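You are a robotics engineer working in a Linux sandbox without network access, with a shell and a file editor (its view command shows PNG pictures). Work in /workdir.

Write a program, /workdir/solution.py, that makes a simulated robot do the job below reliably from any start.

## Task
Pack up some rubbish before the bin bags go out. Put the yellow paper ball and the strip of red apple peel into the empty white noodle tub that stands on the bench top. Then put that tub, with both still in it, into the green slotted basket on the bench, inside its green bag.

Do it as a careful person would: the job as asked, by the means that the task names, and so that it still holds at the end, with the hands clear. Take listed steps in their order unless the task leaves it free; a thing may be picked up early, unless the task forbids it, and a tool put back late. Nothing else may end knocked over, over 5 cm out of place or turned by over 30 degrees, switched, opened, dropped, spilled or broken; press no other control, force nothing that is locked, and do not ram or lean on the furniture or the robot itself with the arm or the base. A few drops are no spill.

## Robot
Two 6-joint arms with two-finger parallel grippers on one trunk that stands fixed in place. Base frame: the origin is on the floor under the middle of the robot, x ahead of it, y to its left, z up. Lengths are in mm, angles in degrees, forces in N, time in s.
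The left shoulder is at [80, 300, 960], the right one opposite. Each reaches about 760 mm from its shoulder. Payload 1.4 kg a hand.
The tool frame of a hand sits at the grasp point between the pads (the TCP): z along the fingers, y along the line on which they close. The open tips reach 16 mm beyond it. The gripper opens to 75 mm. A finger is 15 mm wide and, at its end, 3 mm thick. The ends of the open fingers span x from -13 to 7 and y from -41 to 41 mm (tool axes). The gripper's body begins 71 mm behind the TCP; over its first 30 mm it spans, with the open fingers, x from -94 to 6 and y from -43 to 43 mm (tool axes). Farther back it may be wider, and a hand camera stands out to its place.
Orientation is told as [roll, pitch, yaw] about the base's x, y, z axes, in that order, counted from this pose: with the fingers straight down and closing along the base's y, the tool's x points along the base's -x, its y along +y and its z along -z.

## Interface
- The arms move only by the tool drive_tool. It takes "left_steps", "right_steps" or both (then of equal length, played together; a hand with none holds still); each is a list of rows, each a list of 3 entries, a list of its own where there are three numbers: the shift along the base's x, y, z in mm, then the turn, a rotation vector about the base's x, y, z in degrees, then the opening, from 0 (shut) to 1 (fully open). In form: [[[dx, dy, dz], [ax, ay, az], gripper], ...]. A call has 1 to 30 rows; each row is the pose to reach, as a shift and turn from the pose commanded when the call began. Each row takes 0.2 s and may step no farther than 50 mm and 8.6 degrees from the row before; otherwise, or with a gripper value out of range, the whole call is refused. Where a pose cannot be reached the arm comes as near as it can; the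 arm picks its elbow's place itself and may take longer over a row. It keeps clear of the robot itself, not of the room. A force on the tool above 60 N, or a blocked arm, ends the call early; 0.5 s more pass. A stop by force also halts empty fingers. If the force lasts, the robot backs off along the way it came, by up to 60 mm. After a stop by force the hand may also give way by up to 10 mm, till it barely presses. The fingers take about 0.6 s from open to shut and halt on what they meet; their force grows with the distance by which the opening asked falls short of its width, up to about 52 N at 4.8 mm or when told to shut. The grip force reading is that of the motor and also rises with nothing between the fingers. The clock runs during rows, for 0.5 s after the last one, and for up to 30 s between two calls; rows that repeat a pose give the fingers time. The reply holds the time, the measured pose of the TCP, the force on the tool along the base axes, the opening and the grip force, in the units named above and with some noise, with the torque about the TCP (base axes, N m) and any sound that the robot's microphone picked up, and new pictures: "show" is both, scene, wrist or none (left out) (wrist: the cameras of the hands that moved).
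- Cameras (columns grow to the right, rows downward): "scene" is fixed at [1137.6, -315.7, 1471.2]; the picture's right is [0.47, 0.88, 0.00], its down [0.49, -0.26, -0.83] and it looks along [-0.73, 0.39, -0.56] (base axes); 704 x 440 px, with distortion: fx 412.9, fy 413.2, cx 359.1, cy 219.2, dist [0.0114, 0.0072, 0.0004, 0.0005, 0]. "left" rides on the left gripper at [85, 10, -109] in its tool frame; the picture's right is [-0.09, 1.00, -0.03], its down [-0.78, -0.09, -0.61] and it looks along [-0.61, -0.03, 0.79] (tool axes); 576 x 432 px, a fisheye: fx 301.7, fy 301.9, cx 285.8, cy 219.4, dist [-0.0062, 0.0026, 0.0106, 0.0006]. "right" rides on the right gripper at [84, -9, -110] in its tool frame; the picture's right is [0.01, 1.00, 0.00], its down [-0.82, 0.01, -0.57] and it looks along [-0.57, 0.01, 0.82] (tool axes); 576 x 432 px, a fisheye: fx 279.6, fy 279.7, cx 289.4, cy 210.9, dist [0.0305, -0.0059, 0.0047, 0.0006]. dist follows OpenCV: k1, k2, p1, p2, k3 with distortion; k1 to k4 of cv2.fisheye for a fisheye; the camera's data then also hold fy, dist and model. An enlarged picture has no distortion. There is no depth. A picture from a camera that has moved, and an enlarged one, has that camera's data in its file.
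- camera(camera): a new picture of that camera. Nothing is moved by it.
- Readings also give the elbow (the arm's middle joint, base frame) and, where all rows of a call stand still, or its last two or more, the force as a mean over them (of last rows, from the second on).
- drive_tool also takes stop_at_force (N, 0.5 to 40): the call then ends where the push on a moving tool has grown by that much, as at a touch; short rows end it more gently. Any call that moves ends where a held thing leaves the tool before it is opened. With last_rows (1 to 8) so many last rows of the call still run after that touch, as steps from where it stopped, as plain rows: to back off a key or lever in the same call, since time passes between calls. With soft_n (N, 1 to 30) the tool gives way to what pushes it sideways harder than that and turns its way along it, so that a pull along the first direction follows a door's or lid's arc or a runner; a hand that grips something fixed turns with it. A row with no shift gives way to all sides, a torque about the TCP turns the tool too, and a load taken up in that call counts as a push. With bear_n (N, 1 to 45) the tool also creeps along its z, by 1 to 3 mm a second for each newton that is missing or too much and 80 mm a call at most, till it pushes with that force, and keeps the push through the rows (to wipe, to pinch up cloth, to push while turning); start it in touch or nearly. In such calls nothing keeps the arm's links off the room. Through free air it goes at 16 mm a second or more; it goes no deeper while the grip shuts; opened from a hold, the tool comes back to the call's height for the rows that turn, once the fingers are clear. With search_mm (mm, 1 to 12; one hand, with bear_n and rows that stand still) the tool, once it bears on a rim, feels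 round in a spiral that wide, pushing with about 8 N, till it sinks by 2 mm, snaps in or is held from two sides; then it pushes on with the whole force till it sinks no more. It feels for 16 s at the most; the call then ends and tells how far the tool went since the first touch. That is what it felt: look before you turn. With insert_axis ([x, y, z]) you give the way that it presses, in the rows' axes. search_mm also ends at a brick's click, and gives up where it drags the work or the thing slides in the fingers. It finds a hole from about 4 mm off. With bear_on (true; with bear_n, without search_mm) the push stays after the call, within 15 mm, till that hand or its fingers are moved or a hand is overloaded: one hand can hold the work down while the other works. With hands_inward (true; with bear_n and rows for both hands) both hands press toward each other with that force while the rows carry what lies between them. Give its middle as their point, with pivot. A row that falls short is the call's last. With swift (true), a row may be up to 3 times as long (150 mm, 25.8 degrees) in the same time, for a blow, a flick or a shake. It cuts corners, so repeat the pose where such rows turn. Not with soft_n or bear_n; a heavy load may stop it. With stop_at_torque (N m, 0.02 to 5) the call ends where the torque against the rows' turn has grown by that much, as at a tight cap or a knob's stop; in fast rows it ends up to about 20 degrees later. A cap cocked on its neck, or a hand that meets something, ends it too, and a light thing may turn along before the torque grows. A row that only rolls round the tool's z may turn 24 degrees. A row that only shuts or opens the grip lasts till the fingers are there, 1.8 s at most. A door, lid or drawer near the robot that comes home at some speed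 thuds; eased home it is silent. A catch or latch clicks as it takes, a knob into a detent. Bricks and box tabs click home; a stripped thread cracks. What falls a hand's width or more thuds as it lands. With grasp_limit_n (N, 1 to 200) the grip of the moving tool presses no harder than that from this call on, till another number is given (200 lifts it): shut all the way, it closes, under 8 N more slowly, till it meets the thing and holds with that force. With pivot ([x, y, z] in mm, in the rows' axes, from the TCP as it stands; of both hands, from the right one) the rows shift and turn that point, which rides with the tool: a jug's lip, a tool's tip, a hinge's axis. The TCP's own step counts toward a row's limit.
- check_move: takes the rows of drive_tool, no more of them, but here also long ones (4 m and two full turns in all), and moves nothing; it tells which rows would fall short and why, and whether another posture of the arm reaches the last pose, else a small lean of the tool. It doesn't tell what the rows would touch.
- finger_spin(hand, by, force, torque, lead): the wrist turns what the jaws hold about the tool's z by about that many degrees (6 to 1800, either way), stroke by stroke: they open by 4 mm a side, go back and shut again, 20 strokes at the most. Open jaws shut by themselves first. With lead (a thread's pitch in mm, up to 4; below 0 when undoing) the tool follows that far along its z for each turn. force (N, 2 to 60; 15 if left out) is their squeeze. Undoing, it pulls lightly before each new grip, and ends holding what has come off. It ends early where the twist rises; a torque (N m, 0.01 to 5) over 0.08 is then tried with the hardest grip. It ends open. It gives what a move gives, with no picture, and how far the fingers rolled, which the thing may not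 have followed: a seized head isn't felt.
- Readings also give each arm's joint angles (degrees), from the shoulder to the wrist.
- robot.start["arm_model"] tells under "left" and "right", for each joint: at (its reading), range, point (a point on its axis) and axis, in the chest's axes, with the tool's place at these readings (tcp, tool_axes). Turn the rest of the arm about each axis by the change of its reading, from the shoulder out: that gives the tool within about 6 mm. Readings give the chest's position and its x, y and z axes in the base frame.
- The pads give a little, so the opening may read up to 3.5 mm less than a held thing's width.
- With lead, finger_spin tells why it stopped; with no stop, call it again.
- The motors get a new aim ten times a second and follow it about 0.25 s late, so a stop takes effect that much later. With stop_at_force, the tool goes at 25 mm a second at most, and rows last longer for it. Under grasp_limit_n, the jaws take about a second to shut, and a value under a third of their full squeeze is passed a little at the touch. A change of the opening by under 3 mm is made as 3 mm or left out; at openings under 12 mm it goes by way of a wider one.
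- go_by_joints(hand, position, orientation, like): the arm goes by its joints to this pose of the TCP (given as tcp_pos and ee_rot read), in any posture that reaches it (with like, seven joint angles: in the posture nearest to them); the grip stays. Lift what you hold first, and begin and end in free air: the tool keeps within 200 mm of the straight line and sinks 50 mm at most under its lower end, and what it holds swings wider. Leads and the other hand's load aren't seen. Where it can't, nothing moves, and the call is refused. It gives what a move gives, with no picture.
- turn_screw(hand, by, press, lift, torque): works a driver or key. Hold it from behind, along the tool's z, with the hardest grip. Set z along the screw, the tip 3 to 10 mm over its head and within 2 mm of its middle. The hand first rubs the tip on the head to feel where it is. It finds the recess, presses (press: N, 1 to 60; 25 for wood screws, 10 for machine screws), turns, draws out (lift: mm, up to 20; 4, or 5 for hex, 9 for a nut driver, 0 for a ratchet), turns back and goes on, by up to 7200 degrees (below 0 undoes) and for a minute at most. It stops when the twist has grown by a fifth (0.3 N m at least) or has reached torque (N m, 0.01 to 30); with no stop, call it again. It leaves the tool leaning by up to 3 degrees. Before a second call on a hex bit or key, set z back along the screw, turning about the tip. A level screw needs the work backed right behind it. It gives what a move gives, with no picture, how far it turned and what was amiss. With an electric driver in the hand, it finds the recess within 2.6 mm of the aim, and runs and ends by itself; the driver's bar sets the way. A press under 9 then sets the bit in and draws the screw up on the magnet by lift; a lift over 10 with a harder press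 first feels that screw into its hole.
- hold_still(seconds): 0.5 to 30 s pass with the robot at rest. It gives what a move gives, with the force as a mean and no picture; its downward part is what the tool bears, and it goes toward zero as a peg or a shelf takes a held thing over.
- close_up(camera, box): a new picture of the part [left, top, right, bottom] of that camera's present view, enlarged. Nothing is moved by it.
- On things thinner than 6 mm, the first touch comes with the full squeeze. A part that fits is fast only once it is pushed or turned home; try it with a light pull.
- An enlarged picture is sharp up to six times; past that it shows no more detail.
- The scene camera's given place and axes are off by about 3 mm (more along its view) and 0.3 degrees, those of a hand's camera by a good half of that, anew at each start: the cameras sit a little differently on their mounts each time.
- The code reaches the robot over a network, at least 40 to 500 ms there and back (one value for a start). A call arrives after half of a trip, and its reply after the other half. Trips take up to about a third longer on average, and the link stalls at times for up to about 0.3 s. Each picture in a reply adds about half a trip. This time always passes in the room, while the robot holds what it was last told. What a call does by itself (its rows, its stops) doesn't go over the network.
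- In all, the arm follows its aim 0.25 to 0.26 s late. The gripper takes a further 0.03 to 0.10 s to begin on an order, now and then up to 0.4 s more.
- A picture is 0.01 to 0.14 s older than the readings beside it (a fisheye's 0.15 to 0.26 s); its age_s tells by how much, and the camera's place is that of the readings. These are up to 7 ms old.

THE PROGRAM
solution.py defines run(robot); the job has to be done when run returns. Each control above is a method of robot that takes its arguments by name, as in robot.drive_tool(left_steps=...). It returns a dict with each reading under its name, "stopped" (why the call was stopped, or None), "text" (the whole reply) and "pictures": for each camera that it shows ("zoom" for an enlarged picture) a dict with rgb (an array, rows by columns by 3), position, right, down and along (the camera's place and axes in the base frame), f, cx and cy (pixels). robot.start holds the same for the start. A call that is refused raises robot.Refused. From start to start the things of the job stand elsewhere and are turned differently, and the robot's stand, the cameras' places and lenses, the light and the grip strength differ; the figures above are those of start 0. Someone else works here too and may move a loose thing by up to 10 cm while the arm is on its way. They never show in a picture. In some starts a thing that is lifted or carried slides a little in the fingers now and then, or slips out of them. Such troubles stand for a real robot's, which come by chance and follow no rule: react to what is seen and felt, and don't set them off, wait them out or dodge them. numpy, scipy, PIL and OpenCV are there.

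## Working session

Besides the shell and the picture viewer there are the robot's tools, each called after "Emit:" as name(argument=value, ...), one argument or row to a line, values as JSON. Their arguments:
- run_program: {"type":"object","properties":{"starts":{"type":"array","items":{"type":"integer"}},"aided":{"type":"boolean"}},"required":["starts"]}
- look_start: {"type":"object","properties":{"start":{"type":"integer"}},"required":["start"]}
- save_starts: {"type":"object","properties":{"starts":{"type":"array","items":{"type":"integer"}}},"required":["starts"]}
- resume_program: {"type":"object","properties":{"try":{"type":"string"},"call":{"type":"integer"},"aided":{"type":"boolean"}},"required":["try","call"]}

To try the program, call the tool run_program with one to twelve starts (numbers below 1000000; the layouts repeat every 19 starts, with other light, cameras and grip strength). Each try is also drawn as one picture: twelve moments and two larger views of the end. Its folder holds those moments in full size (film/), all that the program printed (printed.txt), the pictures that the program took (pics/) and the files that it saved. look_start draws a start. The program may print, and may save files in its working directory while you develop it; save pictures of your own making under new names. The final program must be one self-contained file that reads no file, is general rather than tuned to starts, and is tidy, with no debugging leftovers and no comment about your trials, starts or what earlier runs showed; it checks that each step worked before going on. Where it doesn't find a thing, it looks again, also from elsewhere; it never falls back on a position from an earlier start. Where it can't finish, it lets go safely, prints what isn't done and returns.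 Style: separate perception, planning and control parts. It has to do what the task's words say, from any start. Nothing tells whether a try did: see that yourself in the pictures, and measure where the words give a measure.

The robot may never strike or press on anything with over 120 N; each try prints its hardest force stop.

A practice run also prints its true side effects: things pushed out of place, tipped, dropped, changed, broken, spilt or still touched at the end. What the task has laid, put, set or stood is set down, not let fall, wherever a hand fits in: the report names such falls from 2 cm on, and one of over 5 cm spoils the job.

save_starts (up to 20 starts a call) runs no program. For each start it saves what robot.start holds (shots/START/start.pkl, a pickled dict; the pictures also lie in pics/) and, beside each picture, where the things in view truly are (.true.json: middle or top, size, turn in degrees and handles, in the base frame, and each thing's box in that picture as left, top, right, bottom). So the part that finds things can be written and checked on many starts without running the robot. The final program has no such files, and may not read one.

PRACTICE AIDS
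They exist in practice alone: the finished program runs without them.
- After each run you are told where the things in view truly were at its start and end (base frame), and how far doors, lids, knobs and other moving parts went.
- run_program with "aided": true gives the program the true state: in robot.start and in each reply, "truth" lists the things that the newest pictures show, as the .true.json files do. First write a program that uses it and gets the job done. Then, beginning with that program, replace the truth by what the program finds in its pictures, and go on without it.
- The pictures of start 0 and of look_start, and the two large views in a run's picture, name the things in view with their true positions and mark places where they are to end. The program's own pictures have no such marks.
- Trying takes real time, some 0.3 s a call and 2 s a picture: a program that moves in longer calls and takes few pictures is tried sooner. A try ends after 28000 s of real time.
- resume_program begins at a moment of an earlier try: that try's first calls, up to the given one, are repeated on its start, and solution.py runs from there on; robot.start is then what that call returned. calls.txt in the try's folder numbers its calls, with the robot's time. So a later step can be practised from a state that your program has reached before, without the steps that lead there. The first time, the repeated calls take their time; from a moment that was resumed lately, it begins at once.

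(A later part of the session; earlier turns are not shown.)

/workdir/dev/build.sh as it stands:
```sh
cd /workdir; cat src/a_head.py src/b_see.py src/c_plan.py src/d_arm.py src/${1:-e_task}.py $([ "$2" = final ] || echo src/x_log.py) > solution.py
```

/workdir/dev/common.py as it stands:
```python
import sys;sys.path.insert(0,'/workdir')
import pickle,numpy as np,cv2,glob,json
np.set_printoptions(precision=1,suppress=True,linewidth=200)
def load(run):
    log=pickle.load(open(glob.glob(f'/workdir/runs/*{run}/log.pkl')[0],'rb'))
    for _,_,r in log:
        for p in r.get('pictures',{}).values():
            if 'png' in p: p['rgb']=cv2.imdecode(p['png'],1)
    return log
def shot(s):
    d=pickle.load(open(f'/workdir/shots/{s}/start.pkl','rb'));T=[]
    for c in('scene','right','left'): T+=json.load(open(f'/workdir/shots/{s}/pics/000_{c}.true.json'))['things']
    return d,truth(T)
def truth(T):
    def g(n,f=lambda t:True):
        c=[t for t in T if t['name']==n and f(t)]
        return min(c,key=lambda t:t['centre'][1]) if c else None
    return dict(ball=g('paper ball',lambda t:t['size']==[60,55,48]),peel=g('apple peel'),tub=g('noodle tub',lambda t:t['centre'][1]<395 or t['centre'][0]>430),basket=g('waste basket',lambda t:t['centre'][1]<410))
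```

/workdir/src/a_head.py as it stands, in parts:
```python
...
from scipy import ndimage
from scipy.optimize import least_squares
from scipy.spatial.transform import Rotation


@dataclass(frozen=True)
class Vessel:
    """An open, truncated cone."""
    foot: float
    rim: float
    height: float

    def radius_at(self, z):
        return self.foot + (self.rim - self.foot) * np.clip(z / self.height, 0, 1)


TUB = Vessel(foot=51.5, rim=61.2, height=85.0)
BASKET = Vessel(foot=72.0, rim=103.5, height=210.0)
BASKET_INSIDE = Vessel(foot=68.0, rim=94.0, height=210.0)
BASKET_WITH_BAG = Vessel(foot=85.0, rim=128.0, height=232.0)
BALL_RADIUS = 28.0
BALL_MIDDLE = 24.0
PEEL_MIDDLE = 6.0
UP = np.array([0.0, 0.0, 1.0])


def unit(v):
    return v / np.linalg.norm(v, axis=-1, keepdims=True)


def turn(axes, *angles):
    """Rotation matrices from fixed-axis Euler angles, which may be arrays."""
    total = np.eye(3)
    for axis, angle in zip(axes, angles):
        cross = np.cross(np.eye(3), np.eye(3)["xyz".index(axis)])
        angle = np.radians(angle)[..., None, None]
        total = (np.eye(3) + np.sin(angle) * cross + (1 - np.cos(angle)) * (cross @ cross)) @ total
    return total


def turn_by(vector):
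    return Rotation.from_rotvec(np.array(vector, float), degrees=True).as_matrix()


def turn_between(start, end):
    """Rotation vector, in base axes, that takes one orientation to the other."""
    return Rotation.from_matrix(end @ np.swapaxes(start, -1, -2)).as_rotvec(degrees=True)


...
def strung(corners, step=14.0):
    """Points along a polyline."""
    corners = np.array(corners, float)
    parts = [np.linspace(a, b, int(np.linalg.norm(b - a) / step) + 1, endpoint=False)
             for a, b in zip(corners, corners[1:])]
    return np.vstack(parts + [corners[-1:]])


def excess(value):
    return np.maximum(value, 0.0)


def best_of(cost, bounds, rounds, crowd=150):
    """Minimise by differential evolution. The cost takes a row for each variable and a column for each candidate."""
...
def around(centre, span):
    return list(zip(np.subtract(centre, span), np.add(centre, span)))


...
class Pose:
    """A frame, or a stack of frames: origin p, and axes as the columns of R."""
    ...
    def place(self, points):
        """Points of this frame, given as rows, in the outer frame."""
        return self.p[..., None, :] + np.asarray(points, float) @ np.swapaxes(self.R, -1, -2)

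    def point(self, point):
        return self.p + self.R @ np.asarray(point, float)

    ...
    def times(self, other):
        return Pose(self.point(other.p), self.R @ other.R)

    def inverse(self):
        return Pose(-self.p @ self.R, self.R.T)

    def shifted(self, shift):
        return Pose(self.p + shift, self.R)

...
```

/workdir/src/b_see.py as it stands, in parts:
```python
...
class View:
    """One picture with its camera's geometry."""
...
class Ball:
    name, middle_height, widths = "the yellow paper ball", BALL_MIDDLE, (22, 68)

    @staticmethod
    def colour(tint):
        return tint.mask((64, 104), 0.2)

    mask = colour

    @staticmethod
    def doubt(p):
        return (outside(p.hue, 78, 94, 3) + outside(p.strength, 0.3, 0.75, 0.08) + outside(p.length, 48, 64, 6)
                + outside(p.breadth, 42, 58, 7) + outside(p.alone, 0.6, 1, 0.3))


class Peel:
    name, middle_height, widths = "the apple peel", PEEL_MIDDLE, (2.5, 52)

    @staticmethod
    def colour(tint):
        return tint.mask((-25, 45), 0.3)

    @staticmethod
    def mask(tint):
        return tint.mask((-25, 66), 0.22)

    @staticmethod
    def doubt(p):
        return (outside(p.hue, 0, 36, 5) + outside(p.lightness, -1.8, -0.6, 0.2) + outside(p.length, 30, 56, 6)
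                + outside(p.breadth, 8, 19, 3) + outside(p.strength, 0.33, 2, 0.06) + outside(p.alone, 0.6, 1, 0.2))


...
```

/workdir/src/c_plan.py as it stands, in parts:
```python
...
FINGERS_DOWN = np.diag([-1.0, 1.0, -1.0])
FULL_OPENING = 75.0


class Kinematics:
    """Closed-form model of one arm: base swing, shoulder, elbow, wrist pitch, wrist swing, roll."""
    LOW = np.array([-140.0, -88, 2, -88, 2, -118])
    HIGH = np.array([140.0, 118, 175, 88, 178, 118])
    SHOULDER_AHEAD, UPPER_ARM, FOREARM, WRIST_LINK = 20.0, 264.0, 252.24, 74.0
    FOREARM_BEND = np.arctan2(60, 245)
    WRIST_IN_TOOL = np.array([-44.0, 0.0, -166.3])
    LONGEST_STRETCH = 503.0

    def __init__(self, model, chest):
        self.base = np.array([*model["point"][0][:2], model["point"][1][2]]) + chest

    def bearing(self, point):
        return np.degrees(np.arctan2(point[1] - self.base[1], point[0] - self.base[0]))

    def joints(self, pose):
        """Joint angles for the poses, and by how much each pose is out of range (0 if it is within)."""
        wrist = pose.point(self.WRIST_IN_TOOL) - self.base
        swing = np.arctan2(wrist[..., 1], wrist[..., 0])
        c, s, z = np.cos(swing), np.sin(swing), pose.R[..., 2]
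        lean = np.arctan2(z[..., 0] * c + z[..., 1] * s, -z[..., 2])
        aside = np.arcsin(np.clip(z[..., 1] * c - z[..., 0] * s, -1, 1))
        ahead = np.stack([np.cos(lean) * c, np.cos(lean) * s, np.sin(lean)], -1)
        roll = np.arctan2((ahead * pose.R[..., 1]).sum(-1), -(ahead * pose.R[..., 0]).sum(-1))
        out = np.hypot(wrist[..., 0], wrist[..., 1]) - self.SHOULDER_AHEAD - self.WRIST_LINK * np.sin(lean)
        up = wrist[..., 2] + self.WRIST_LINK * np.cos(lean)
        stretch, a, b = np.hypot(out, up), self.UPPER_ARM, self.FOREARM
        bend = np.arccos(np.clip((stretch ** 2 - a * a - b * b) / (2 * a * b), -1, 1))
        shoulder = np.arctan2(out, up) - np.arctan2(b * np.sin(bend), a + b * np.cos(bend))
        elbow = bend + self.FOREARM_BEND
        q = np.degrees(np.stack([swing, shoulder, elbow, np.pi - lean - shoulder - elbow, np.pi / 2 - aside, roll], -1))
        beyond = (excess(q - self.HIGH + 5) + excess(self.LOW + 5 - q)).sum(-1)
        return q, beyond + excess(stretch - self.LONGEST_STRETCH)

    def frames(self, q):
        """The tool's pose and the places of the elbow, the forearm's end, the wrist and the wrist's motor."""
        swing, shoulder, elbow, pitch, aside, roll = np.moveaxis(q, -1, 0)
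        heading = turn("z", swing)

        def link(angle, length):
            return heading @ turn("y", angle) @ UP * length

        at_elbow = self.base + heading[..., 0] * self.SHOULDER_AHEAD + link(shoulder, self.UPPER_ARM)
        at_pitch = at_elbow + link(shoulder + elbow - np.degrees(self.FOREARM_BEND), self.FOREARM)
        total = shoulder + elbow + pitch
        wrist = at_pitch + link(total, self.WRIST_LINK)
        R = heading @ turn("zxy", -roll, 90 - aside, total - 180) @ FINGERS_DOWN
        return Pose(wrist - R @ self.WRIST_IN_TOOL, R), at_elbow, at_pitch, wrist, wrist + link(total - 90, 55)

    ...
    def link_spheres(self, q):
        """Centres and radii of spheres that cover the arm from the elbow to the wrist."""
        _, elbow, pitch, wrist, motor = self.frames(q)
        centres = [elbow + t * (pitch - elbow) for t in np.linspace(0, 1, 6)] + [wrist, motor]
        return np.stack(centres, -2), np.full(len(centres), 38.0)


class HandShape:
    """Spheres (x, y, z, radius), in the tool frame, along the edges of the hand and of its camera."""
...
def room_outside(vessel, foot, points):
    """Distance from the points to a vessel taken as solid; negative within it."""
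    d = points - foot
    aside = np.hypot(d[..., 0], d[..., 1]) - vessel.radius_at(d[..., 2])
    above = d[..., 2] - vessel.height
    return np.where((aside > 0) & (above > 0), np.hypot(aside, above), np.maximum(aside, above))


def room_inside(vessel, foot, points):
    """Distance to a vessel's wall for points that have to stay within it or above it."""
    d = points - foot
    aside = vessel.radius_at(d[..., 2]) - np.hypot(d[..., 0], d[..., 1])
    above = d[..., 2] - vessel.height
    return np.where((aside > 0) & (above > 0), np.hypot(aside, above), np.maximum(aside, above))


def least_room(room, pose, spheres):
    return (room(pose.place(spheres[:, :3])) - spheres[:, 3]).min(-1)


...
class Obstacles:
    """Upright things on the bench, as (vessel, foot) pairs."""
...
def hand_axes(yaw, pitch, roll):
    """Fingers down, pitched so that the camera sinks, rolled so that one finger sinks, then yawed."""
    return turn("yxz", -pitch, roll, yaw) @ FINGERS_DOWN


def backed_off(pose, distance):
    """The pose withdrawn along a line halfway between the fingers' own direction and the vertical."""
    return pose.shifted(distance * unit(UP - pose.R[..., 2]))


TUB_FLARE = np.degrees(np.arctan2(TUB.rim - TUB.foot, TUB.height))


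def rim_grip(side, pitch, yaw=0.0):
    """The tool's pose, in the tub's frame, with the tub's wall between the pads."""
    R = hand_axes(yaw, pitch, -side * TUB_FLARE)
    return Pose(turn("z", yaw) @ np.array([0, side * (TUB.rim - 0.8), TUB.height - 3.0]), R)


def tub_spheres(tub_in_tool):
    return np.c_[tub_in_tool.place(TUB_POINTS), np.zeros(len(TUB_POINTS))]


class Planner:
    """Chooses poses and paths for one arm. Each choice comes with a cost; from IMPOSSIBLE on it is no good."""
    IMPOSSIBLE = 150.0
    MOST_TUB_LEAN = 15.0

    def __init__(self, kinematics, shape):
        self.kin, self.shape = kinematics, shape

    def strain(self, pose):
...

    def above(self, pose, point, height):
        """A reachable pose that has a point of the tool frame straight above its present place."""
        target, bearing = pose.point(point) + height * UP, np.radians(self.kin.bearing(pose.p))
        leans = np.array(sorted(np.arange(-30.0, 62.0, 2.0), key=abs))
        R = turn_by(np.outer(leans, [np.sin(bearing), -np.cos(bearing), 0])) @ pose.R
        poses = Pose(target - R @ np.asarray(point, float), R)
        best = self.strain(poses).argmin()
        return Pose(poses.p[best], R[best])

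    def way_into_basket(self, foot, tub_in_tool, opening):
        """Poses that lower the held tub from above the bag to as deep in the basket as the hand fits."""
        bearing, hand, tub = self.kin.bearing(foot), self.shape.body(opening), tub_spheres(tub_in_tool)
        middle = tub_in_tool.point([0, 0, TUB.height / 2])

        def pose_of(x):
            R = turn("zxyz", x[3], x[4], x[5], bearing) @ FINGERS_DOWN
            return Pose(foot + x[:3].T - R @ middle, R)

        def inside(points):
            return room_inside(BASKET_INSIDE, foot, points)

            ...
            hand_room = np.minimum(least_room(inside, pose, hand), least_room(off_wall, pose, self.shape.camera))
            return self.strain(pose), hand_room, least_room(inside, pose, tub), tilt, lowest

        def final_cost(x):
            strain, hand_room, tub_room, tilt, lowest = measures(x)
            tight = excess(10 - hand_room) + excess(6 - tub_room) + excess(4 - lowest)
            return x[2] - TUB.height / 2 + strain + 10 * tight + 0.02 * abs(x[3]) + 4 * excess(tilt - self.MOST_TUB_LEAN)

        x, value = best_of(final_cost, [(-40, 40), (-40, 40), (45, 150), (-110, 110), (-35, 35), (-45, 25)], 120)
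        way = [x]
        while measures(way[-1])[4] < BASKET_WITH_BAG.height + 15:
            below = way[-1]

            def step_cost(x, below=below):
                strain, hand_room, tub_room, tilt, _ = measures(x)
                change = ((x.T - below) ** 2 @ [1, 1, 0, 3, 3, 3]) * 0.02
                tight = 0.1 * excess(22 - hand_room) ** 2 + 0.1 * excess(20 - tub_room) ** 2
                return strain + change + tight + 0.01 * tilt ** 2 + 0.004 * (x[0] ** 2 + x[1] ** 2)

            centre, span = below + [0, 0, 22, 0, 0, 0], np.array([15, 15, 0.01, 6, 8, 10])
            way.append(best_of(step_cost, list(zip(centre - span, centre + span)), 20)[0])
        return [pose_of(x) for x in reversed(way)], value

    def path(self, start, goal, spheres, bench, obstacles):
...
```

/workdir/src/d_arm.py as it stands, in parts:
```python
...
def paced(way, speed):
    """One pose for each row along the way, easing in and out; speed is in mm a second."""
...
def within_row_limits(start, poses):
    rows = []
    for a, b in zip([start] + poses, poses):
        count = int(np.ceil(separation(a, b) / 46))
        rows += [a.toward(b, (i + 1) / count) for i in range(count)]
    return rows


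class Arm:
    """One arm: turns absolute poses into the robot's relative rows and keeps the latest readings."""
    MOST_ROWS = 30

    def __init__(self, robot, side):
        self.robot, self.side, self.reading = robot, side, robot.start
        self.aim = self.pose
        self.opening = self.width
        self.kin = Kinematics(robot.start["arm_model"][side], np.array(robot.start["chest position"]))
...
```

View /workdir/view/a.png

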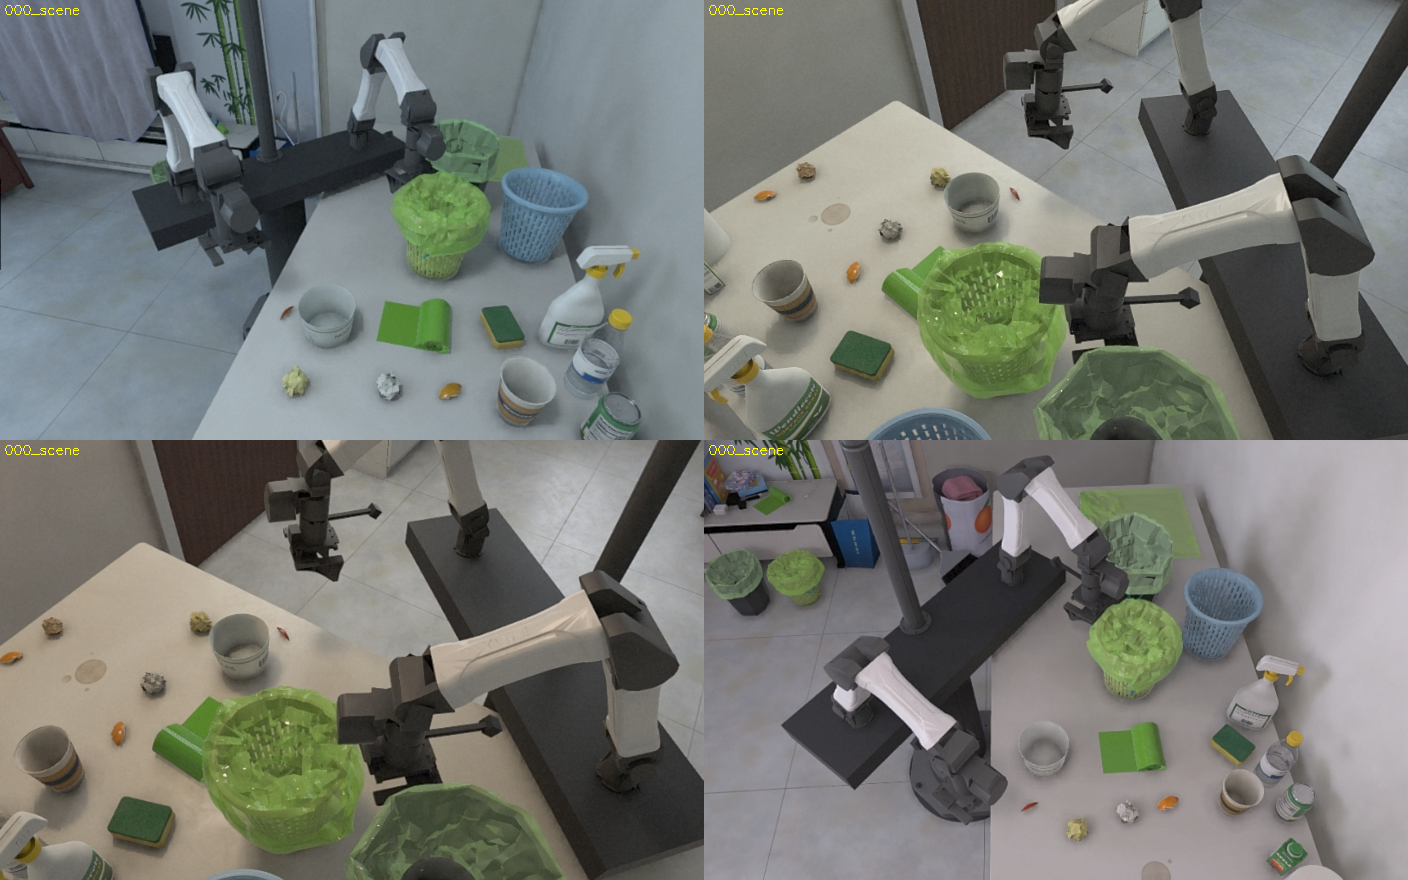

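```bash
cd /workdir && mkdir -p old && cp -r src old/src_aided && python - <<'E'
import re
def sub(path,a,b,count=1):
    s=open(path).read(); assert a in s,(path,a); open(path,'w').write(s.replace(a,b,count))
sub('src/a_head.py','from scipy.optimize import least_squares\n','')
p='src/c_plan.py'
sub(p,'''    """Closed-form model of one arm: base swing, shoulder, elbow, wrist pitch, wrist swing, roll."""
''','''    """Closed-form model of one arm: base swing, shoulder, elbow, wrist pitch, wrist swing, roll.

    Poses are those of the real hand, which is turned by `skew` about the TCP against the hand as the motors read it.
    """
''')
sub(p,'''model["point"][1][2]]) + chest
''','''model["point"][1][2]]) + chest
        self.skew = np.eye(3)

    def as_read(self, pose):
        return Pose(pose.p, self.skew.T @ pose.R)

    def as_real(self, pose):
        return Pose(pose.p, self.skew @ pose.R)
''')
sub(p,'''        wrist = pose.point(self.WRIST_IN_TOOL) - self.base
''','''        pose = self.as_read(pose)
        wrist = pose.point(self.WRIST_IN_TOOL) - self.base
''')
sub(p,'''        return Pose(wrist - R @ self.WRIST_IN_TOOL, R), at_elbow''','''        tool = self.as_real(Pose(wrist - R @ self.WRIST_IN_TOOL, R))
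        return tool, at_elbow''')
s=open(p).read()
i=s.index('class Planner:');j=s.index('    def above(self')
new='''@dataclass
class Choice:
    """A planned pose, the numbers that it was made from, and its cost."""
    pose: Pose
    numbers: np.ndarray
    cost: float

    @property
    def feasible(self):
        return self.cost < 150


def choose(pose_of, cost, bounds, rounds, like=None):
    """The cheapest pose within the bounds, or close to an earlier choice."""
    if like is None:
        x, _ = best_of(cost, bounds, rounds)
    else:
        x, _ = best_of(lambda x: cost(x) + 0.02 * ((x.T - like.numbers) ** 2).sum(-1), around(like.numbers, 15), 25, 80)
    return Choice(pose_of(x), x, cost(x[:, None])[0])


class Planner:
    """Chooses poses and paths for one arm."""
    MOST_TUB_LEAN = 15.0

    def __init__(self, kinematics, camera):
        self.kin, self.camera, self.shape = kinematics, camera, HandShape(camera.p)

    def strain(self, pose):
        return 30 * self.kin.joints(pose)[1]

    def room(self, pose, spheres, obstacles):
        centres, radii = self.kin.link_spheres(self.kin.joints(pose)[0])
        return np.minimum(least_room(obstacles.room, pose, spheres), (obstacles.room(centres) - radii).min(-1))

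    def approach_cost(self, pose, opening, bench, obstacles, way):
        """Cost of being out of reach or too near to something, at a grasp and on the way in to it."""
        spheres = self.shape.whole(opening)
        upper = spheres[spheres[:, 2] < -30]
        cost = 8 * excess(20 - least_room(lambda x: x[..., 2] - bench, pose, upper))
        for at in (pose, backed_off(pose, way / 2), backed_off(pose, way)):
            room = self.room(at, spheres, obstacles)
            cost = cost + self.strain(at) + 0.6 * excess(22 - room) + 5 * excess(8 - room)
        return cost

    def rest(self, eye, sights):
        """A folded pose, swung outward as far as it takes to keep out of an eye's lines of sight."""
        q = np.array([[swing * np.sign(self.kin.base[1]), -25, 95, 75, 90, 0] for swing in (0, 25, 50, 75)], float)
        body = np.concatenate([self.kin.link_spheres(q)[0], self.kin.pose(q).place([(0, 0, 0), (-44, 0, -80)])], 1)
        lines = np.vstack([strung([eye, sight], 25) for sight in sights])
        clear = np.linalg.norm(body[:, :, None] - lines, axis=-1).min((1, 2))
        return self.kin.pose(q[np.minimum(clear, 130).argmax()])

    def viewpoint(self, target, height, obstacles):
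        """A pose in which the hand's camera looks down on the target, past the fingers."""
        bearing, spheres = self.kin.bearing(target), self.shape.whole(FULL_OPENING)

        def pose_of(x):
            R = turn("zxyz", x[3], x[4], -x[5], bearing) @ FINGERS_DOWN
            return Pose(target + x[:3].T - R @ self.camera.p, R)

        def cost(x):
            pose = pose_of(x)
            right, down, along = np.einsum("nij,in->jn", pose.R @ self.camera.R, -x[:3])
            framing = (excess(abs(np.degrees(np.arctan2(right, along))) - 22)
                       + excess(abs(np.degrees(np.arctan2(down, along)) + 18) - 4))
            taste = 0.004 * (x[0] ** 2 + x[1] ** 2) + 0.002 * (x[2] - height) ** 2 + 0.05 * abs(x[3]) + 0.01 * x[4] ** 2
            return taste + 3 * framing + self.strain(pose) + 4 * excess(30 - self.room(pose, spheres, obstacles))

        bounds = [(-130, 130), (-130, 130), (height - 40, height + 60), (-100, 100), (-30, 30), (-25, 45)]
        return choose(pose_of, cost, bounds, 50)

    def ball_grasp(self, patch, obstacles, like=None):
        bearing, bench = self.kin.bearing(patch.middle), patch.middle[2] - BALL_MIDDLE

        def pose_of(x):
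            R = hand_axes(bearing + x[0], x[1], x[2])
            return Pose(patch.middle - R @ np.array([-3.0, 0, 3]), R)

        def cost(x):
            taste = 0.05 * abs(x[0]) + 0.01 * (x[1] - 15) ** 2 + 0.06 * x[2] ** 2
            return taste + self.approach_cost(pose_of(x), Ball.opening, bench, obstacles, 100)

        return choose(pose_of, cost, [(-125, 125), (-25, 55), (-25, 25)], 30, like)

    def peel_grasp(self, patch, obstacles, like=None):
        """Across the strip, with the lower fingertip on the bench."""
        bearing, bench = self.kin.bearing(patch.middle), patch.middle[2] - PEEL_MIDDLE

        def pose_of(x):
            R = hand_axes(bearing + x[0], x[1], x[2])
            pose = Pose(patch.middle - R @ np.array([-2.0, 0, 11]), R)
            return pose.shifted((bench - lowest_tip(pose, 18))[..., None] * UP)

        def cost(x):
            askew = (bearing + x[0] - patch.heading + 90) % 180 - 90
            taste = 0.03 * abs(x[0]) + 0.008 * (x[1] - 10) ** 2 + 0.12 * x[2] ** 2 + 0.06 * askew ** 2
            return taste + self.approach_cost(pose_of(x), Peel.opening, bench, obstacles, 100)

        return choose(pose_of, cost, [(-125, 125), (-25, 55), (-25, 25)], 40, like)

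    def litter_grasp(self, kind, patch, obstacles, like=None):
        return (self.ball_grasp if kind is Ball else self.peel_grasp)(patch, obstacles, like)

    def tub_grasp(self, foot, grip, obstacles, like=None):
        """The place round the rim for a grip that is given in the tub's frame."""
        def pose_of(x):
            return Pose(foot, turn("z", x[0])).times(grip)

        def cost(x):
            pose = pose_of(x)
            return self.approach_cost(pose, RIM_OPENING, foot[2], obstacles, 50) + 0.03 * abs(self.kin.joints(pose)[0][:, 5])

        return choose(pose_of, cost, [(-180, 180)], 6, like)

    def release_in_tub(self, foot, load, opening, ball, obstacles, like=None):
        """The pose that brings the load (spheres in the tool frame) nearest to the tub's floor."""
        bearing, body = self.kin.bearing(foot), self.shape.body(opening)
        whole, middle = self.shape.whole(opening), load[:, :3].mean(0)

        def pose_of(x):
            R = hand_axes(bearing + x[3], x[4], x[5])
            return Pose(Pose(foot, turn("z", bearing + x[3])).place(x[:3].T[..., None, :])[..., 0, :] - R @ middle, R)

        def inside(points):
            return room_inside(TUB, foot, points)

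        def beside(points):
            return np.minimum(room_outside(TUB, foot, points), points[..., 2] - foot[2] - 25)

        def cost(x):
            pose = pose_of(x)
            fall = least_room(lambda points: points[..., 2] - foot[2], pose, load) - 4
            total = abs(fall) + 10 * excess(-fall) + 10 * excess(fall - 32) + 0.01 * abs(x[3]) + 0.004 * x[5] ** 2
            total += self.strain(pose) + self.strain(pose.shifted(25 * UP))
            total += 4 * excess(6 - least_room(inside, pose, body)) + 4 * excess(4 - least_room(inside, pose, load))
            total += 4 * excess(10 - least_room(beside, pose, self.shape.camera))
            total += 3 * excess(12 - self.room(pose, whole, obstacles))
            if ball is None:
                return total + 0.25 * excess(20 - np.hypot(x[0], x[1]))
            gap = least_room(lambda points: np.linalg.norm(points - ball, axis=-1), pose, np.vstack([body, load]))
            return total + 3 * excess(BALL_RADIUS - gap)

        return choose(pose_of, cost, [(-40, 40), (-40, 40), (5, 60), (-125, 125), (0, 50), (-30, 30)], 90, like)

'''
s=s[:i]+new+s[j:]
s=s.replace('''FULL_OPENING = 75.0
''','''FULL_OPENING = 75.0
RIM_OPENING = 45.0
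RIM_RELEASE_OPENING = 14.0
''')
s=s.replace('''def rim_grip(side, pitch, yaw=0.0):
    """The tool's pose, in the tub's frame, with the tub's wall between the pads."""
    R = hand_axes(yaw, pitch, -side * TUB_FLARE)
    return Pose(turn("z", yaw) @ np.array([0, side * (TUB.rim - 0.8), TUB.height - 3.0]), R)
''','''def rim_grip(side, pitch):
    """The tool's pose, in the tub's frame, with the tub's wall between the pads."""
    return Pose(np.array([0, side * (TUB.rim - 0.8), TUB.height - 3.0]), hand_axes(0, pitch, -side * TUB_FLARE))
''')
s=s.replace('''TUB_FLARE = np''','''def lowest_tip(pose, opening):
    return pose.place([(x, side * opening / 2, 16) for x in (-7, 6) for side in (-1, 1)])[..., 2].min(-1)


TUB_FLARE = np''')
s=s.replace('''    def way_into_basket(self, foot, tub_in_tool, opening):
        """Poses that lower the held tub from above the bag to as deep in the basket as the hand fits."""
        bearing, hand, tub = self.kin.bearing(foot), self.shape.body(opening), tub_spheres(tub_in_tool)
''','''    def way_down(self, pose, point, height):
        """Poses that lower a point of the tool frame straight to its place in the given pose."""
        return [self.above(pose, point, part * height) for part in (1, 0.75, 0.5, 0.25)] + [pose]

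    def way_into_basket(self, foot, tub_in_tool, like=None):
        """Poses that lower the held tub from above the bag to as deep in the basket as the hand fits."""
        bearing, hand, tub = self.kin.bearing(foot), self.shape.body(RIM_RELEASE_OPENING), tub_spheres(tub_in_tool)
''')
s=s.replace('''        x, value = best_of(final_cost, [(-40, 40), (-40, 40), (45, 150), (-110, 110), (-35, 35), (-45, 25)], 120)
        way = [x]
''','''        end = choose(pose_of, final_cost, [(-40, 40), (-40, 40), (45, 150), (-35, 60), (-35, 35), (-45, 25)], 100, like)
        way = [end.numbers]
''')
s=s.replace('''            centre, span = below + [0, 0, 22, 0, 0, 0], np.array([15, 15, 0.01, 6, 8, 10])
            way.append(best_of(step_cost, list(zip(centre - span, centre + span)), 20)[0])
        return [pose_of(x) for x in reversed(way)], value
''','''            way.append(best_of(step_cost, around(below + [0, 0, 22, 0, 0, 0], [15, 15, 0, 6, 8, 10]), 25, 80)[0])
        return [pose_of(x) for x in reversed(way)], end
''')
open(p,'w').write(s)
p='src/b_see.py'
sub(p,'''name, middle_height, widths = "the yellow paper ball", BALL_MIDDLE, (22, 68)''','''name, middle_height, opening, widths = "the yellow paper ball", BALL_MIDDLE, 75.0, (22, 68)''')
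sub(p,'''name, middle_height, widths = "the apple peel", PEEL_MIDDLE, (2.5, 52)''','''name, middle_height, opening, widths = "the apple peel", PEEL_MIDDLE, 42.0, (2.5, 36)''')
p='src/d_arm.py'
s=open(p).read()
i=s.index('class Arm:')
s=s[:i]+'''class Trouble(Exception):
    """A step didn't work."""


class Arm:
    """One arm: turns absolute poses into the robot's relative rows and keeps the latest readings."""
    MOST_ROWS = 30

    def __init__(self, robot, side):
        self.robot, self.side, self.reading = robot, side, robot.start
        self.aim, self.opening = self.read_pose, self.width
        self.camera = self.read_pose.inverse().times(View(robot.start["pictures"][side]).pose)
        self.kin = Kinematics(robot.start["arm_model"][side], np.array(robot.start["chest position"]))
        self.plan = Planner(self.kin, self.camera)
        self.trail = np.outer([1, -1], [0.25, 0.7, 0.6, 0.45, 0.3, 0.3])
        self.load = np.empty((0, 4))

    @property
    def read_pose(self):
        return Pose(np.array(self.reading[self.side + "_tcp_pos"], float),
                    turn("xyz", *self.reading[self.side + "_ee_rot"]) @ FINGERS_DOWN)

    @property
    def pose(self):
        return self.kin.as_real(self.read_pose)

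    @property
    def width(self):
        return self.reading[self.side + "_gripper_width"]

    def look(self):
        view = View(self.robot.camera(camera=self.side)["pictures"][self.side])
        view.pose = self.pose.times(self.read_pose.inverse().times(view.pose))
        return view

    def drive(self, aims, **options):
        """Play one aim a row; aims are poses as the motors read them."""
        grip = float(np.clip(self.opening / FULL_OPENING, 0, 1))
        aims = within_row_limits(self.aim, aims)
        size = int(np.ceil(len(aims) / np.ceil(len(aims) / self.MOST_ROWS)))
        for first in range(0, len(aims), size):
            part = aims[first:first + size]
            rows = [[(aim.p - self.aim.p).tolist(), turn_between(self.aim.R, aim.R).tolist(), grip] for aim in part]
            self.reading = self.robot.drive_tool(**{self.side + "_steps": rows}, **options)
            if self.reading["stopped"]:
                self.aim = self.read_pose
                raise Trouble(f"the {self.side} arm was stopped: {self.reading['stopped']}")
            self.aim = part[-1]

    def follow(self, way, speed=160.0, free=True):
        """Move through the poses. Each soft joint is aimed ahead by as much as it has been seen to trail in free air."""
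        before = self.kin.joints(self.pose)[0]
        lead, aims = self.kin.joints(self.kin.as_real(self.aim))[0] - before, []
        for pose in paced([self.pose] + list(way), speed):
            q = self.kin.joints(pose)[0]
            step, before = q - before, q
            lead = lead + (np.where(step > 0, self.trail[0], self.trail[1]) - lead) * np.minimum(0.7, abs(step) / 0.3)
            aims.append(self.kin.as_read(self.kin.pose(q + lead)))
        self.drive(aims)
        if free:
            seen = np.clip(before + lead - self.kin.joints(self.pose)[0], -2, 2)
            for trail, moved in zip(self.trail, (step > 0.25, step < -0.25)):
                trail[moved] += 0.3 * (seen - trail)[moved]

    def shut(self, force):
        self.opening = 0.0
        self.drive([self.aim] * 2, grasp_limit_n=force)

    def open(self, opening):
        self.opening, self.load = opening, np.empty((0, 4))
        self.drive([self.aim] * 2)
'''
open(p,'w').write(s)
E
cat > dev/t2.py <<'E'
from common import *
import solution as S,time
for s in range(19):
    d,T=shot(s)
    class Rb: start=d
    L,R=S.Arm(Rb,'left'),S.Arm(Rb,'right');b=T['tub']['foot_top_z'][0]
    foot=np.array(T['tub']['centre'][:2]+[b]);bf=np.array(T['basket']['centre'][:2]+[b])
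    ob=S.Obstacles([(S.BASKET_WITH_BAG,bf),(S.TUB,foot)]);ob1=S.Obstacles(ob.solids[:1])
    t=time.time();print(s,foot)
    for A in(R,L):
        c=A.plan.viewpoint(foot,280,ob);print('  view',A.side,c.numbers,round(c.cost),end='')
    c=L.plan.viewpoint(bf+[0,0,80],330,ob);print('  viewb',c.numbers,round(c.cost),round(time.time()-t,1));t=time.time()
    load=np.array([[-3,0,3,28.]]);c=R.plan.release_in_tub(foot,load,54,None,ob1);print('  ball',c.numbers,round(c.cost),end='')
    ball=c.pose.point(load[0,:3]);ball[2]=b+28
    load=np.array([[-20,0,8,7],[-2,0,11,7],[16,0,14,7.]]);c=R.plan.release_in_tub(foot,load,24,ball,ob1);print('  peel',c.numbers,round(c.cost),end='')
    c=R.plan.release_in_tub(foot,load,24,foot+[0,0,28],ob1);print('  peel mid',c.numbers,round(c.cost),round(time.time()-t,1));t=time.time()
    for side in(1,-1):
        g=S.rim_grip(side,19);c=L.plan.tub_grasp(foot,g,ob1);w,e=L.plan.way_into_basket(bf,g.inverse());print('  tub',side,c.numbers,round(c.cost),e.numbers,round(e.cost),end='')
    print(round(time.time()-t,1))
E
sh dev/build.sh e_aided && python dev/t2.py
```

```text
0 [466.  57. 760.]
  view right [ -2.4 -14.8 275.6 100.   -8.5  15.8] 7  view left [   3.1    4.4  279.2 -100.     8.9   22.2] 6  viewb [ -15.     9.6  338.  -100.     9.8   24. ] 7 0.3
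  ball [23.  -0.  35.7 -0.2 33.8 -0. ] 7  peel [-12.8 -21.6  33.  -18.9  19.5 -16.8] 15  peel mid [34.5 -2.7 25.8 -3.6 45.1 -3.7] 16 0.8
  tub 1 [48.1] 2 [ -3.4  -4.   77.7   2.9  10.  -20.3] 35  tub -1 [-38.4] 0 [ -5.2   3.9  78.8   0.3  -8.9 -19.9] 360.8
1 [447. 133. 766.]
  view right [ -4.2 -20.1 274.  100.   -6.3  31.7] 7  view left [   2.2    5.1  279.3 -100.    10.8   24.2] 6  viewb [ -19.5    8.6  334.5 -100.    11.5   27.4] 8 0.4
  ball [22.9 -0.  35.8  0.  33.8 -0. ] 7  peel [-11.2   0.   44.9  -0.7  30.6   0. ] 22  peel mid [34.8 -2.4 26.  -0.1 45.9 -3. ] 15 0.8
  tub 1 [33.9] 2 [ -1.8  -4.5  77.    0.2   8.9 -21.2] 35  tub -1 [-32.] 0 [ -4.    3.6  77.7  -0.   -8.9 -20.7] 350.8
2 [462. -33. 751.]
  view right [  1.5  -4.7 279.3 100.  -10.3  22.7] 6  view left [   4.6    6.1  281.1 -100.    12.4   21.8] 7  viewb [ -29.4   27.4  336.9 -100.    10.2   27.5] 13 0.3
  ball [20.9 -0.  36.8  0.6 31.4 -0. ] 7  peel [ 9.3 27.4 20.6 64.7 23.6 15.5] 2  peel mid [35.  -2.  26.1  1.9 46.5 -2.1] 15 0.9
  tub 1 [-33.] 0 [ -3.1  -3.7  77.   -0.2   8.8 -21.3] 35  tub -1 [-46.2] 0 [ -3.9   4.5  78.4   0.8  -8.7 -20.2] 360.8
3 [428.  19. 763.]
  view right [  4.1  -2.8 282.6  92.6  -6.6  21.5] 5  view left [   5.1    5.6  278.6 -100.    11.6   28.8] 7  viewb [   0.8    6.8  333.8 -100.    12.1   28.8] 7 0.4
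  ball [22.7 -0.  35.8  0.3 33.6 -0. ] 7  peel [13.1 26.7 21.  58.8 24.9 14. ] 1  peel mid [34.4 -2.8 25.7  1.3 44.6 -3.8] 17 0.9
  tub 1 [-29.7] 0 [ -4.   -3.9  77.9   0.1   9.  -20.5] 35  tub -1 [-45.1] 0 [ -4.1   4.1  82.4   0.6  -8.8 -21.6] 410.8
4 [406. 191. 766.]
  view right [ -5.5 -36.1 265.6 100.   -8.4  29.2] 11  view left [ -5.    7.9 271.2 -48.5  11.1  -6.4] 4  viewb [  -1.     2.4  332.2 -100.     7.1   26.5] 6 0.4
  ball [23.7 -0.  37.3 -0.4 35.9 -0. ] 9  peel [-11.8  -0.   44.2   0.2  29.6  -0. ] 22  peel mid [34.7 -2.4 26.  -0.4 45.8 -3.2] 15 0.9
  tub 1 [35.9] 1 [ -3.2  -4.7  78.    3.4  10.2 -19.9] 36  tub -1 [-28.] 0 [ -8.2   2.3  85.8   0.4  -8.9 -19.8] 430.8
5 [403. 118. 765.]
  view right [  3.9  -3.  279.3  99.   -6.2  25.9] 5  view left [ -0.5  11.2 274.1 -62.9  17.1  -5.2] 7  viewb [  -0.5    6.9  336.  -100.    14.    22.4] 7 0.4
  ball [22.4 -0.  36.   0.3 33.2 -0. ] 7  peel [-15.5 -22.3  31.8 -14.8  16.6 -17.5] 15  peel mid [34.7 -2.5 26.   1.4 45.7 -3.2] 16 0.9
  tub 1 [31.8] 2 [ -2.3  -4.3  77.2  -0.4   8.8 -21.2] 35  tub -1 [-37.6] 0 [ -3.7   3.7  77.6  -0.5  -9.1 -20.7] 350.8
6 [494.  68. 767.]
  view right [ -3.4 -20.2 270.5  99.8 -11.   28.6] 8  view left [  1.9   3.7 279.4 -98.    7.6  17.9] 6  viewb [ -45.5   16.8  333.5 -100.     4.9   26. ] 15 0.4
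  ball [22.9  0.  35.8 -0.1 33.7  0. ] 7  peel [-10.3 -25.5  36.9  -5.4  22.  -19.4] 18  peel mid [34.5 -2.8 25.8  0.8 45.  -3.8] 16 0.9
  tub 1 [-20.6] 1 [ -2.3  -4.3  77.1   0.3   9.  -21.2] 35  tub -1 [-35.2] 0 [ -5.4   3.5  78.7   0.2  -8.9 -19.9] 360.8
7 [484. -17. 751.]
  view right [  3.4  -3.3 280.4 100.   -8.9  20.6] 6  view left [  5.4   5.2 278.8 -99.9  11.9  27.4] 7  viewb [  1.6   5.4 340.5 -99.9  12.9  27.4] 7 0.3
  ball [23.   0.  35.7 -0.6 33.8  0. ] 7  peel [10.4 24.7 20.2 60.8 21.5 11.6] 1  peel mid [35.  -1.9 26.1 -0.3 46.6 -2.1] 14 0.8
  tub 1 [-30.5] 0 [ -1.8  -4.3  76.8  -0.1   8.8 -21.5] 34  tub -1 [-43.3] 0 [ -3.9   3.8  78.    0.   -8.9 -20.5] 350.8
8 [473.  57. 765.]
  view right [  0.8 -12.7 277.  100.   -9.9  19. ] 7  view left [  1.8   2.9 279.9 -91.3   6.5  20.5] 5  viewb [ -20.8   13.5  330.8 -100.     5.4   26.9] 8 0.4
  ball [23.1 -0.  35.6 -0.7 34.  -0. ] 7  peel [ 19.6 -28.   29.6 -46.2  37.3 -18.8] 8  peel mid [34.6 -2.7 25.9 -0.9 45.2 -3.7] 16 0.8
  tub 1 [42.9] 2 [ -4.   -3.7  77.7   0.    9.  -20.6] 35  tub -1 [-37.9] 0 [ -5.1   4.   78.9   0.2  -8.9 -19.8] 360.8
9 [444.   0. 766.]
  view right [  4.8 -13.7 280.  100.  -11.8  26.7] 7  view left [  1.9   3.3 279.6 -99.9   8.4  23.3] 6  viewb [   0.1    4.4  333.3 -100.     8.9   23.4] 6 0.3
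  ball [22.7  0.  35.8  0.4 33.5  0. ] 7  peel [  9.1 -24.2  20.1 -64.   21.  -11.3] 1  peel mid [34.5 -2.7 25.8  0.1 45.1 -3.8] 16 0.7
  tub 1 [-30.7] 0 [ -3.7  -3.8  77.6   0.1   9.  -20.7] 35  tub -1 [-45.2] 0 [ -5.    4.   78.7   0.1  -9.  -19.9] 360.7
10 [487.   6. 754.]
  view right [ -4.9   4.7 280.5 -99.8  11.5  23.5] 6  view left [   2.     3.2  280.3 -100.     8.2   27.4] 6  viewb [ -0.5   5.6 331.9 -99.6   8.3  27.4] 6 0.3
  ball [23.1  0.  35.6 -0.2 34.   0. ] 7  peel [16.1 28.  22.6 51.9 30.5 17.2] 2  peel mid [35.1 -1.9 26.2  2.5 46.8 -1.8] 14 0.7
  tub 1 [56.5] 3 [ -4.3  -3.3  77.8  -0.3   8.8 -20.7] 35  tub -1 [-41.1] 0 [ -4.8   4.4  78.8  -0.1  -9.  -19.8] 360.7
11 [497. 118. 762.]
  view right [ -8.  -28.7 264.8 100.   -8.9  33.5] 10  view left [   2.     6.4  281.3 -100.    11.3   22.7] 6  viewb [ -10.     8.   338.5 -100.    14.1   25.1] 8 0.3
  ball [23.8 -0.  38.  -0.3 36.8 -0. ] 11  peel [-11.9   0.   44.1   0.1  29.6   0. ] 22  peel mid [34.4 -2.9 25.7  0.2 44.6 -4.3] 17 0.7
  tub 1 [51.4] 2 [ -3.2  -4.3  77.7   0.    8.9 -20.7] 35  tub -1 [-30.2] 0 [ -5.9   2.9  78.9   0.9  -8.7 -19.9] 360.8
12 [407.  55. 767.]
  view right [ -1.4   2.9 281.4 -99.9   7.1  22.1] 6  view left [  1.9   3.1 279.7 -93.4   6.   23.9] 5  viewb [ -0.1   2.2 330.9 -95.1   5.7  23.9] 5 0.3
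  ball [23.2 -0.  35.6  0.2 34.  -0. ] 7  peel [ 8.8 23.4 20.1 66.1 21.  10.7] 1  peel mid [34.4  2.9 25.8  0.6 44.7  4. ] 17 0.7
  tub 1 [54.9] 3 [ -3.2  -3.8  77.3   0.2   9.  -21. ] 35  tub -1 [-43.9] 0 [ -4.7   4.1  78.5   0.3  -8.9 -20.1] 360.7
13 [386.  90. 768.]
  view right [ -4.2   3.8 278.5 -99.5  10.6  22. ] 6  view left [ -1.1   9.1 274.1 -54.9   9.9  -2.5] 4  viewb [  1.9   5.3 330.9 -91.5   8.9  17.8] 6 0.3
  ball [22.4  0.  36.   0.1 33.2  0. ] 7  peel [13.2 28.8 21.  51.1 25.1 16.4] 2  peel mid [34.5 -2.7 25.8  7.3 45.  -3.9] 16 0.7
  tub 1 [-23.1] 0 [ -1.5  -4.5  77.   -0.3   8.8 -21.3] 35  tub -1 [-42.6] 0 [ -4.9   3.   78.1   0.   -9.  -20.4] 360.7
14 [ 619. -183.  759.]
  view right [-13.3 -13.2 270.5 100.   -9.4  25.9] 7  view left [ -55.2  117.9  241.5 -100.    -2.2   45. ] 76  viewb [ -46.2   30.8  326.6 -100.     8.7   33.1] 19 0.3
  ball [22.9 -0.  35.7  0.1 33.8 -0. ] 7  peel [-10.2 -25.1  36.8  -6.3  22.2 -19.3] 18  peel mid [34.2 -3.1 25.7 -8.8 44.2 -4.1] 17 0.7
  tub 1 [24.6] 12108 [ -2.7  -4.6  82.7   5.2  10.8 -21.5] 40  tub -1 [-106.2] 12108 [ -0.5   5.5  83.7  -4.6 -10.5 -21.7] 410.7
15 [413.  76. 754.]
  view right [ -4.3   4.7 277.9 -99.7   9.4  21.1] 6  view left [   3.4    4.3  279.4 -100.    11.6   20.1] 6  viewb [ -0.   -7.8 332.6 100.  -16.3  25.9] 8 0.3
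  ball [22.9  0.  35.7 -1.7 33.8  0. ] 7  peel [14.4 26.7 21.3 53.8 25.2 13.8] 1  peel mid [34.5 -2.8 25.9  6.1 45.  -3.5] 17 0.7
  tub 1 [37.6] 2 [ -5.6  -3.4  78.8   0.3   9.1 -19.7] 36  tub -1 [-41.2] 0 [ -5.8   3.7  79.3   0.3  -8.9 -19.6] 370.7
16 [466. -79. 752.]
  view right [  2.2  -2.1 278.8  98.   -6.4  20.3] 5  view left [   2.4    5.7  280.4 -100.    12.2   25.9] 7  viewb [   1.5    7.1  337.9 -100.    12.2   25.1] 7 0.3
  ball [20.5  0.  36.9  0.2 31.1  0. ] 7  peel [  7.1 -26.7  20.7 -69.8  24.4 -16.4] 2  peel mid [35.  -2.  26.1  0.3 46.6 -2.2] 14 0.7
  tub 1 [-28.8] 0 [ -2.7  -4.   77.1   0.1   8.9 -21.2] 35  tub -1 [-57.4] 0 [ -4.    4.2  78.3   0.   -9.  -20.3] 360.7
17 [444.  82. 759.]
  view right [ -4.7 -18.7 272.1  99.4 -12.6  14.7] 8  view left [   3.3    7.   280.5 -100.    13.7   22.6] 7  viewb [ -1.6   8.3 340.9 -99.2  14.4  22.4] 8 0.3
  ball [23.   0.  35.7 -0.  33.8  0. ] 7  peel [18.8 27.9 26.7 47.1 35.7 18.3] 6  peel mid [35.  -2.  26.2  0.  46.8 -2. ] 14 0.7
  tub 1 [55.1] 3 [ -4.5  -3.9  78.3   3.6  10.3 -19.6] 36  tub -1 [-37.8] 0 [ -6.6   3.7  80.   -0.2  -9.  -19.2] 380.7
18 [432.  22. 767.]
  view right [  0.4  -5.1 276.7 100.   -6.6  18.8] 6  view left [  1.9   2.3 280.1 -99.    6.   22. ] 5  viewb [  0.8   3.4 334.3 -99.    6.1  22. ] 5 0.3
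  ball [22.7 -0.  35.9  0.6 33.5 -0. ] 7  peel [ 9.9 24.8 20.2 63.3 21.4 11.7] 1  peel mid [34.8 -2.3 26.   0.9 46.  -3. ] 15 0.7
  tub 1 [39.] 2 [ -0.9  -4.5  76.5   7.3  11.6 -20.5] 34  tub -1 [-44.4] 0 [ -3.2   4.2  77.7   1.1  -8.5 -20.9] 350.7
```

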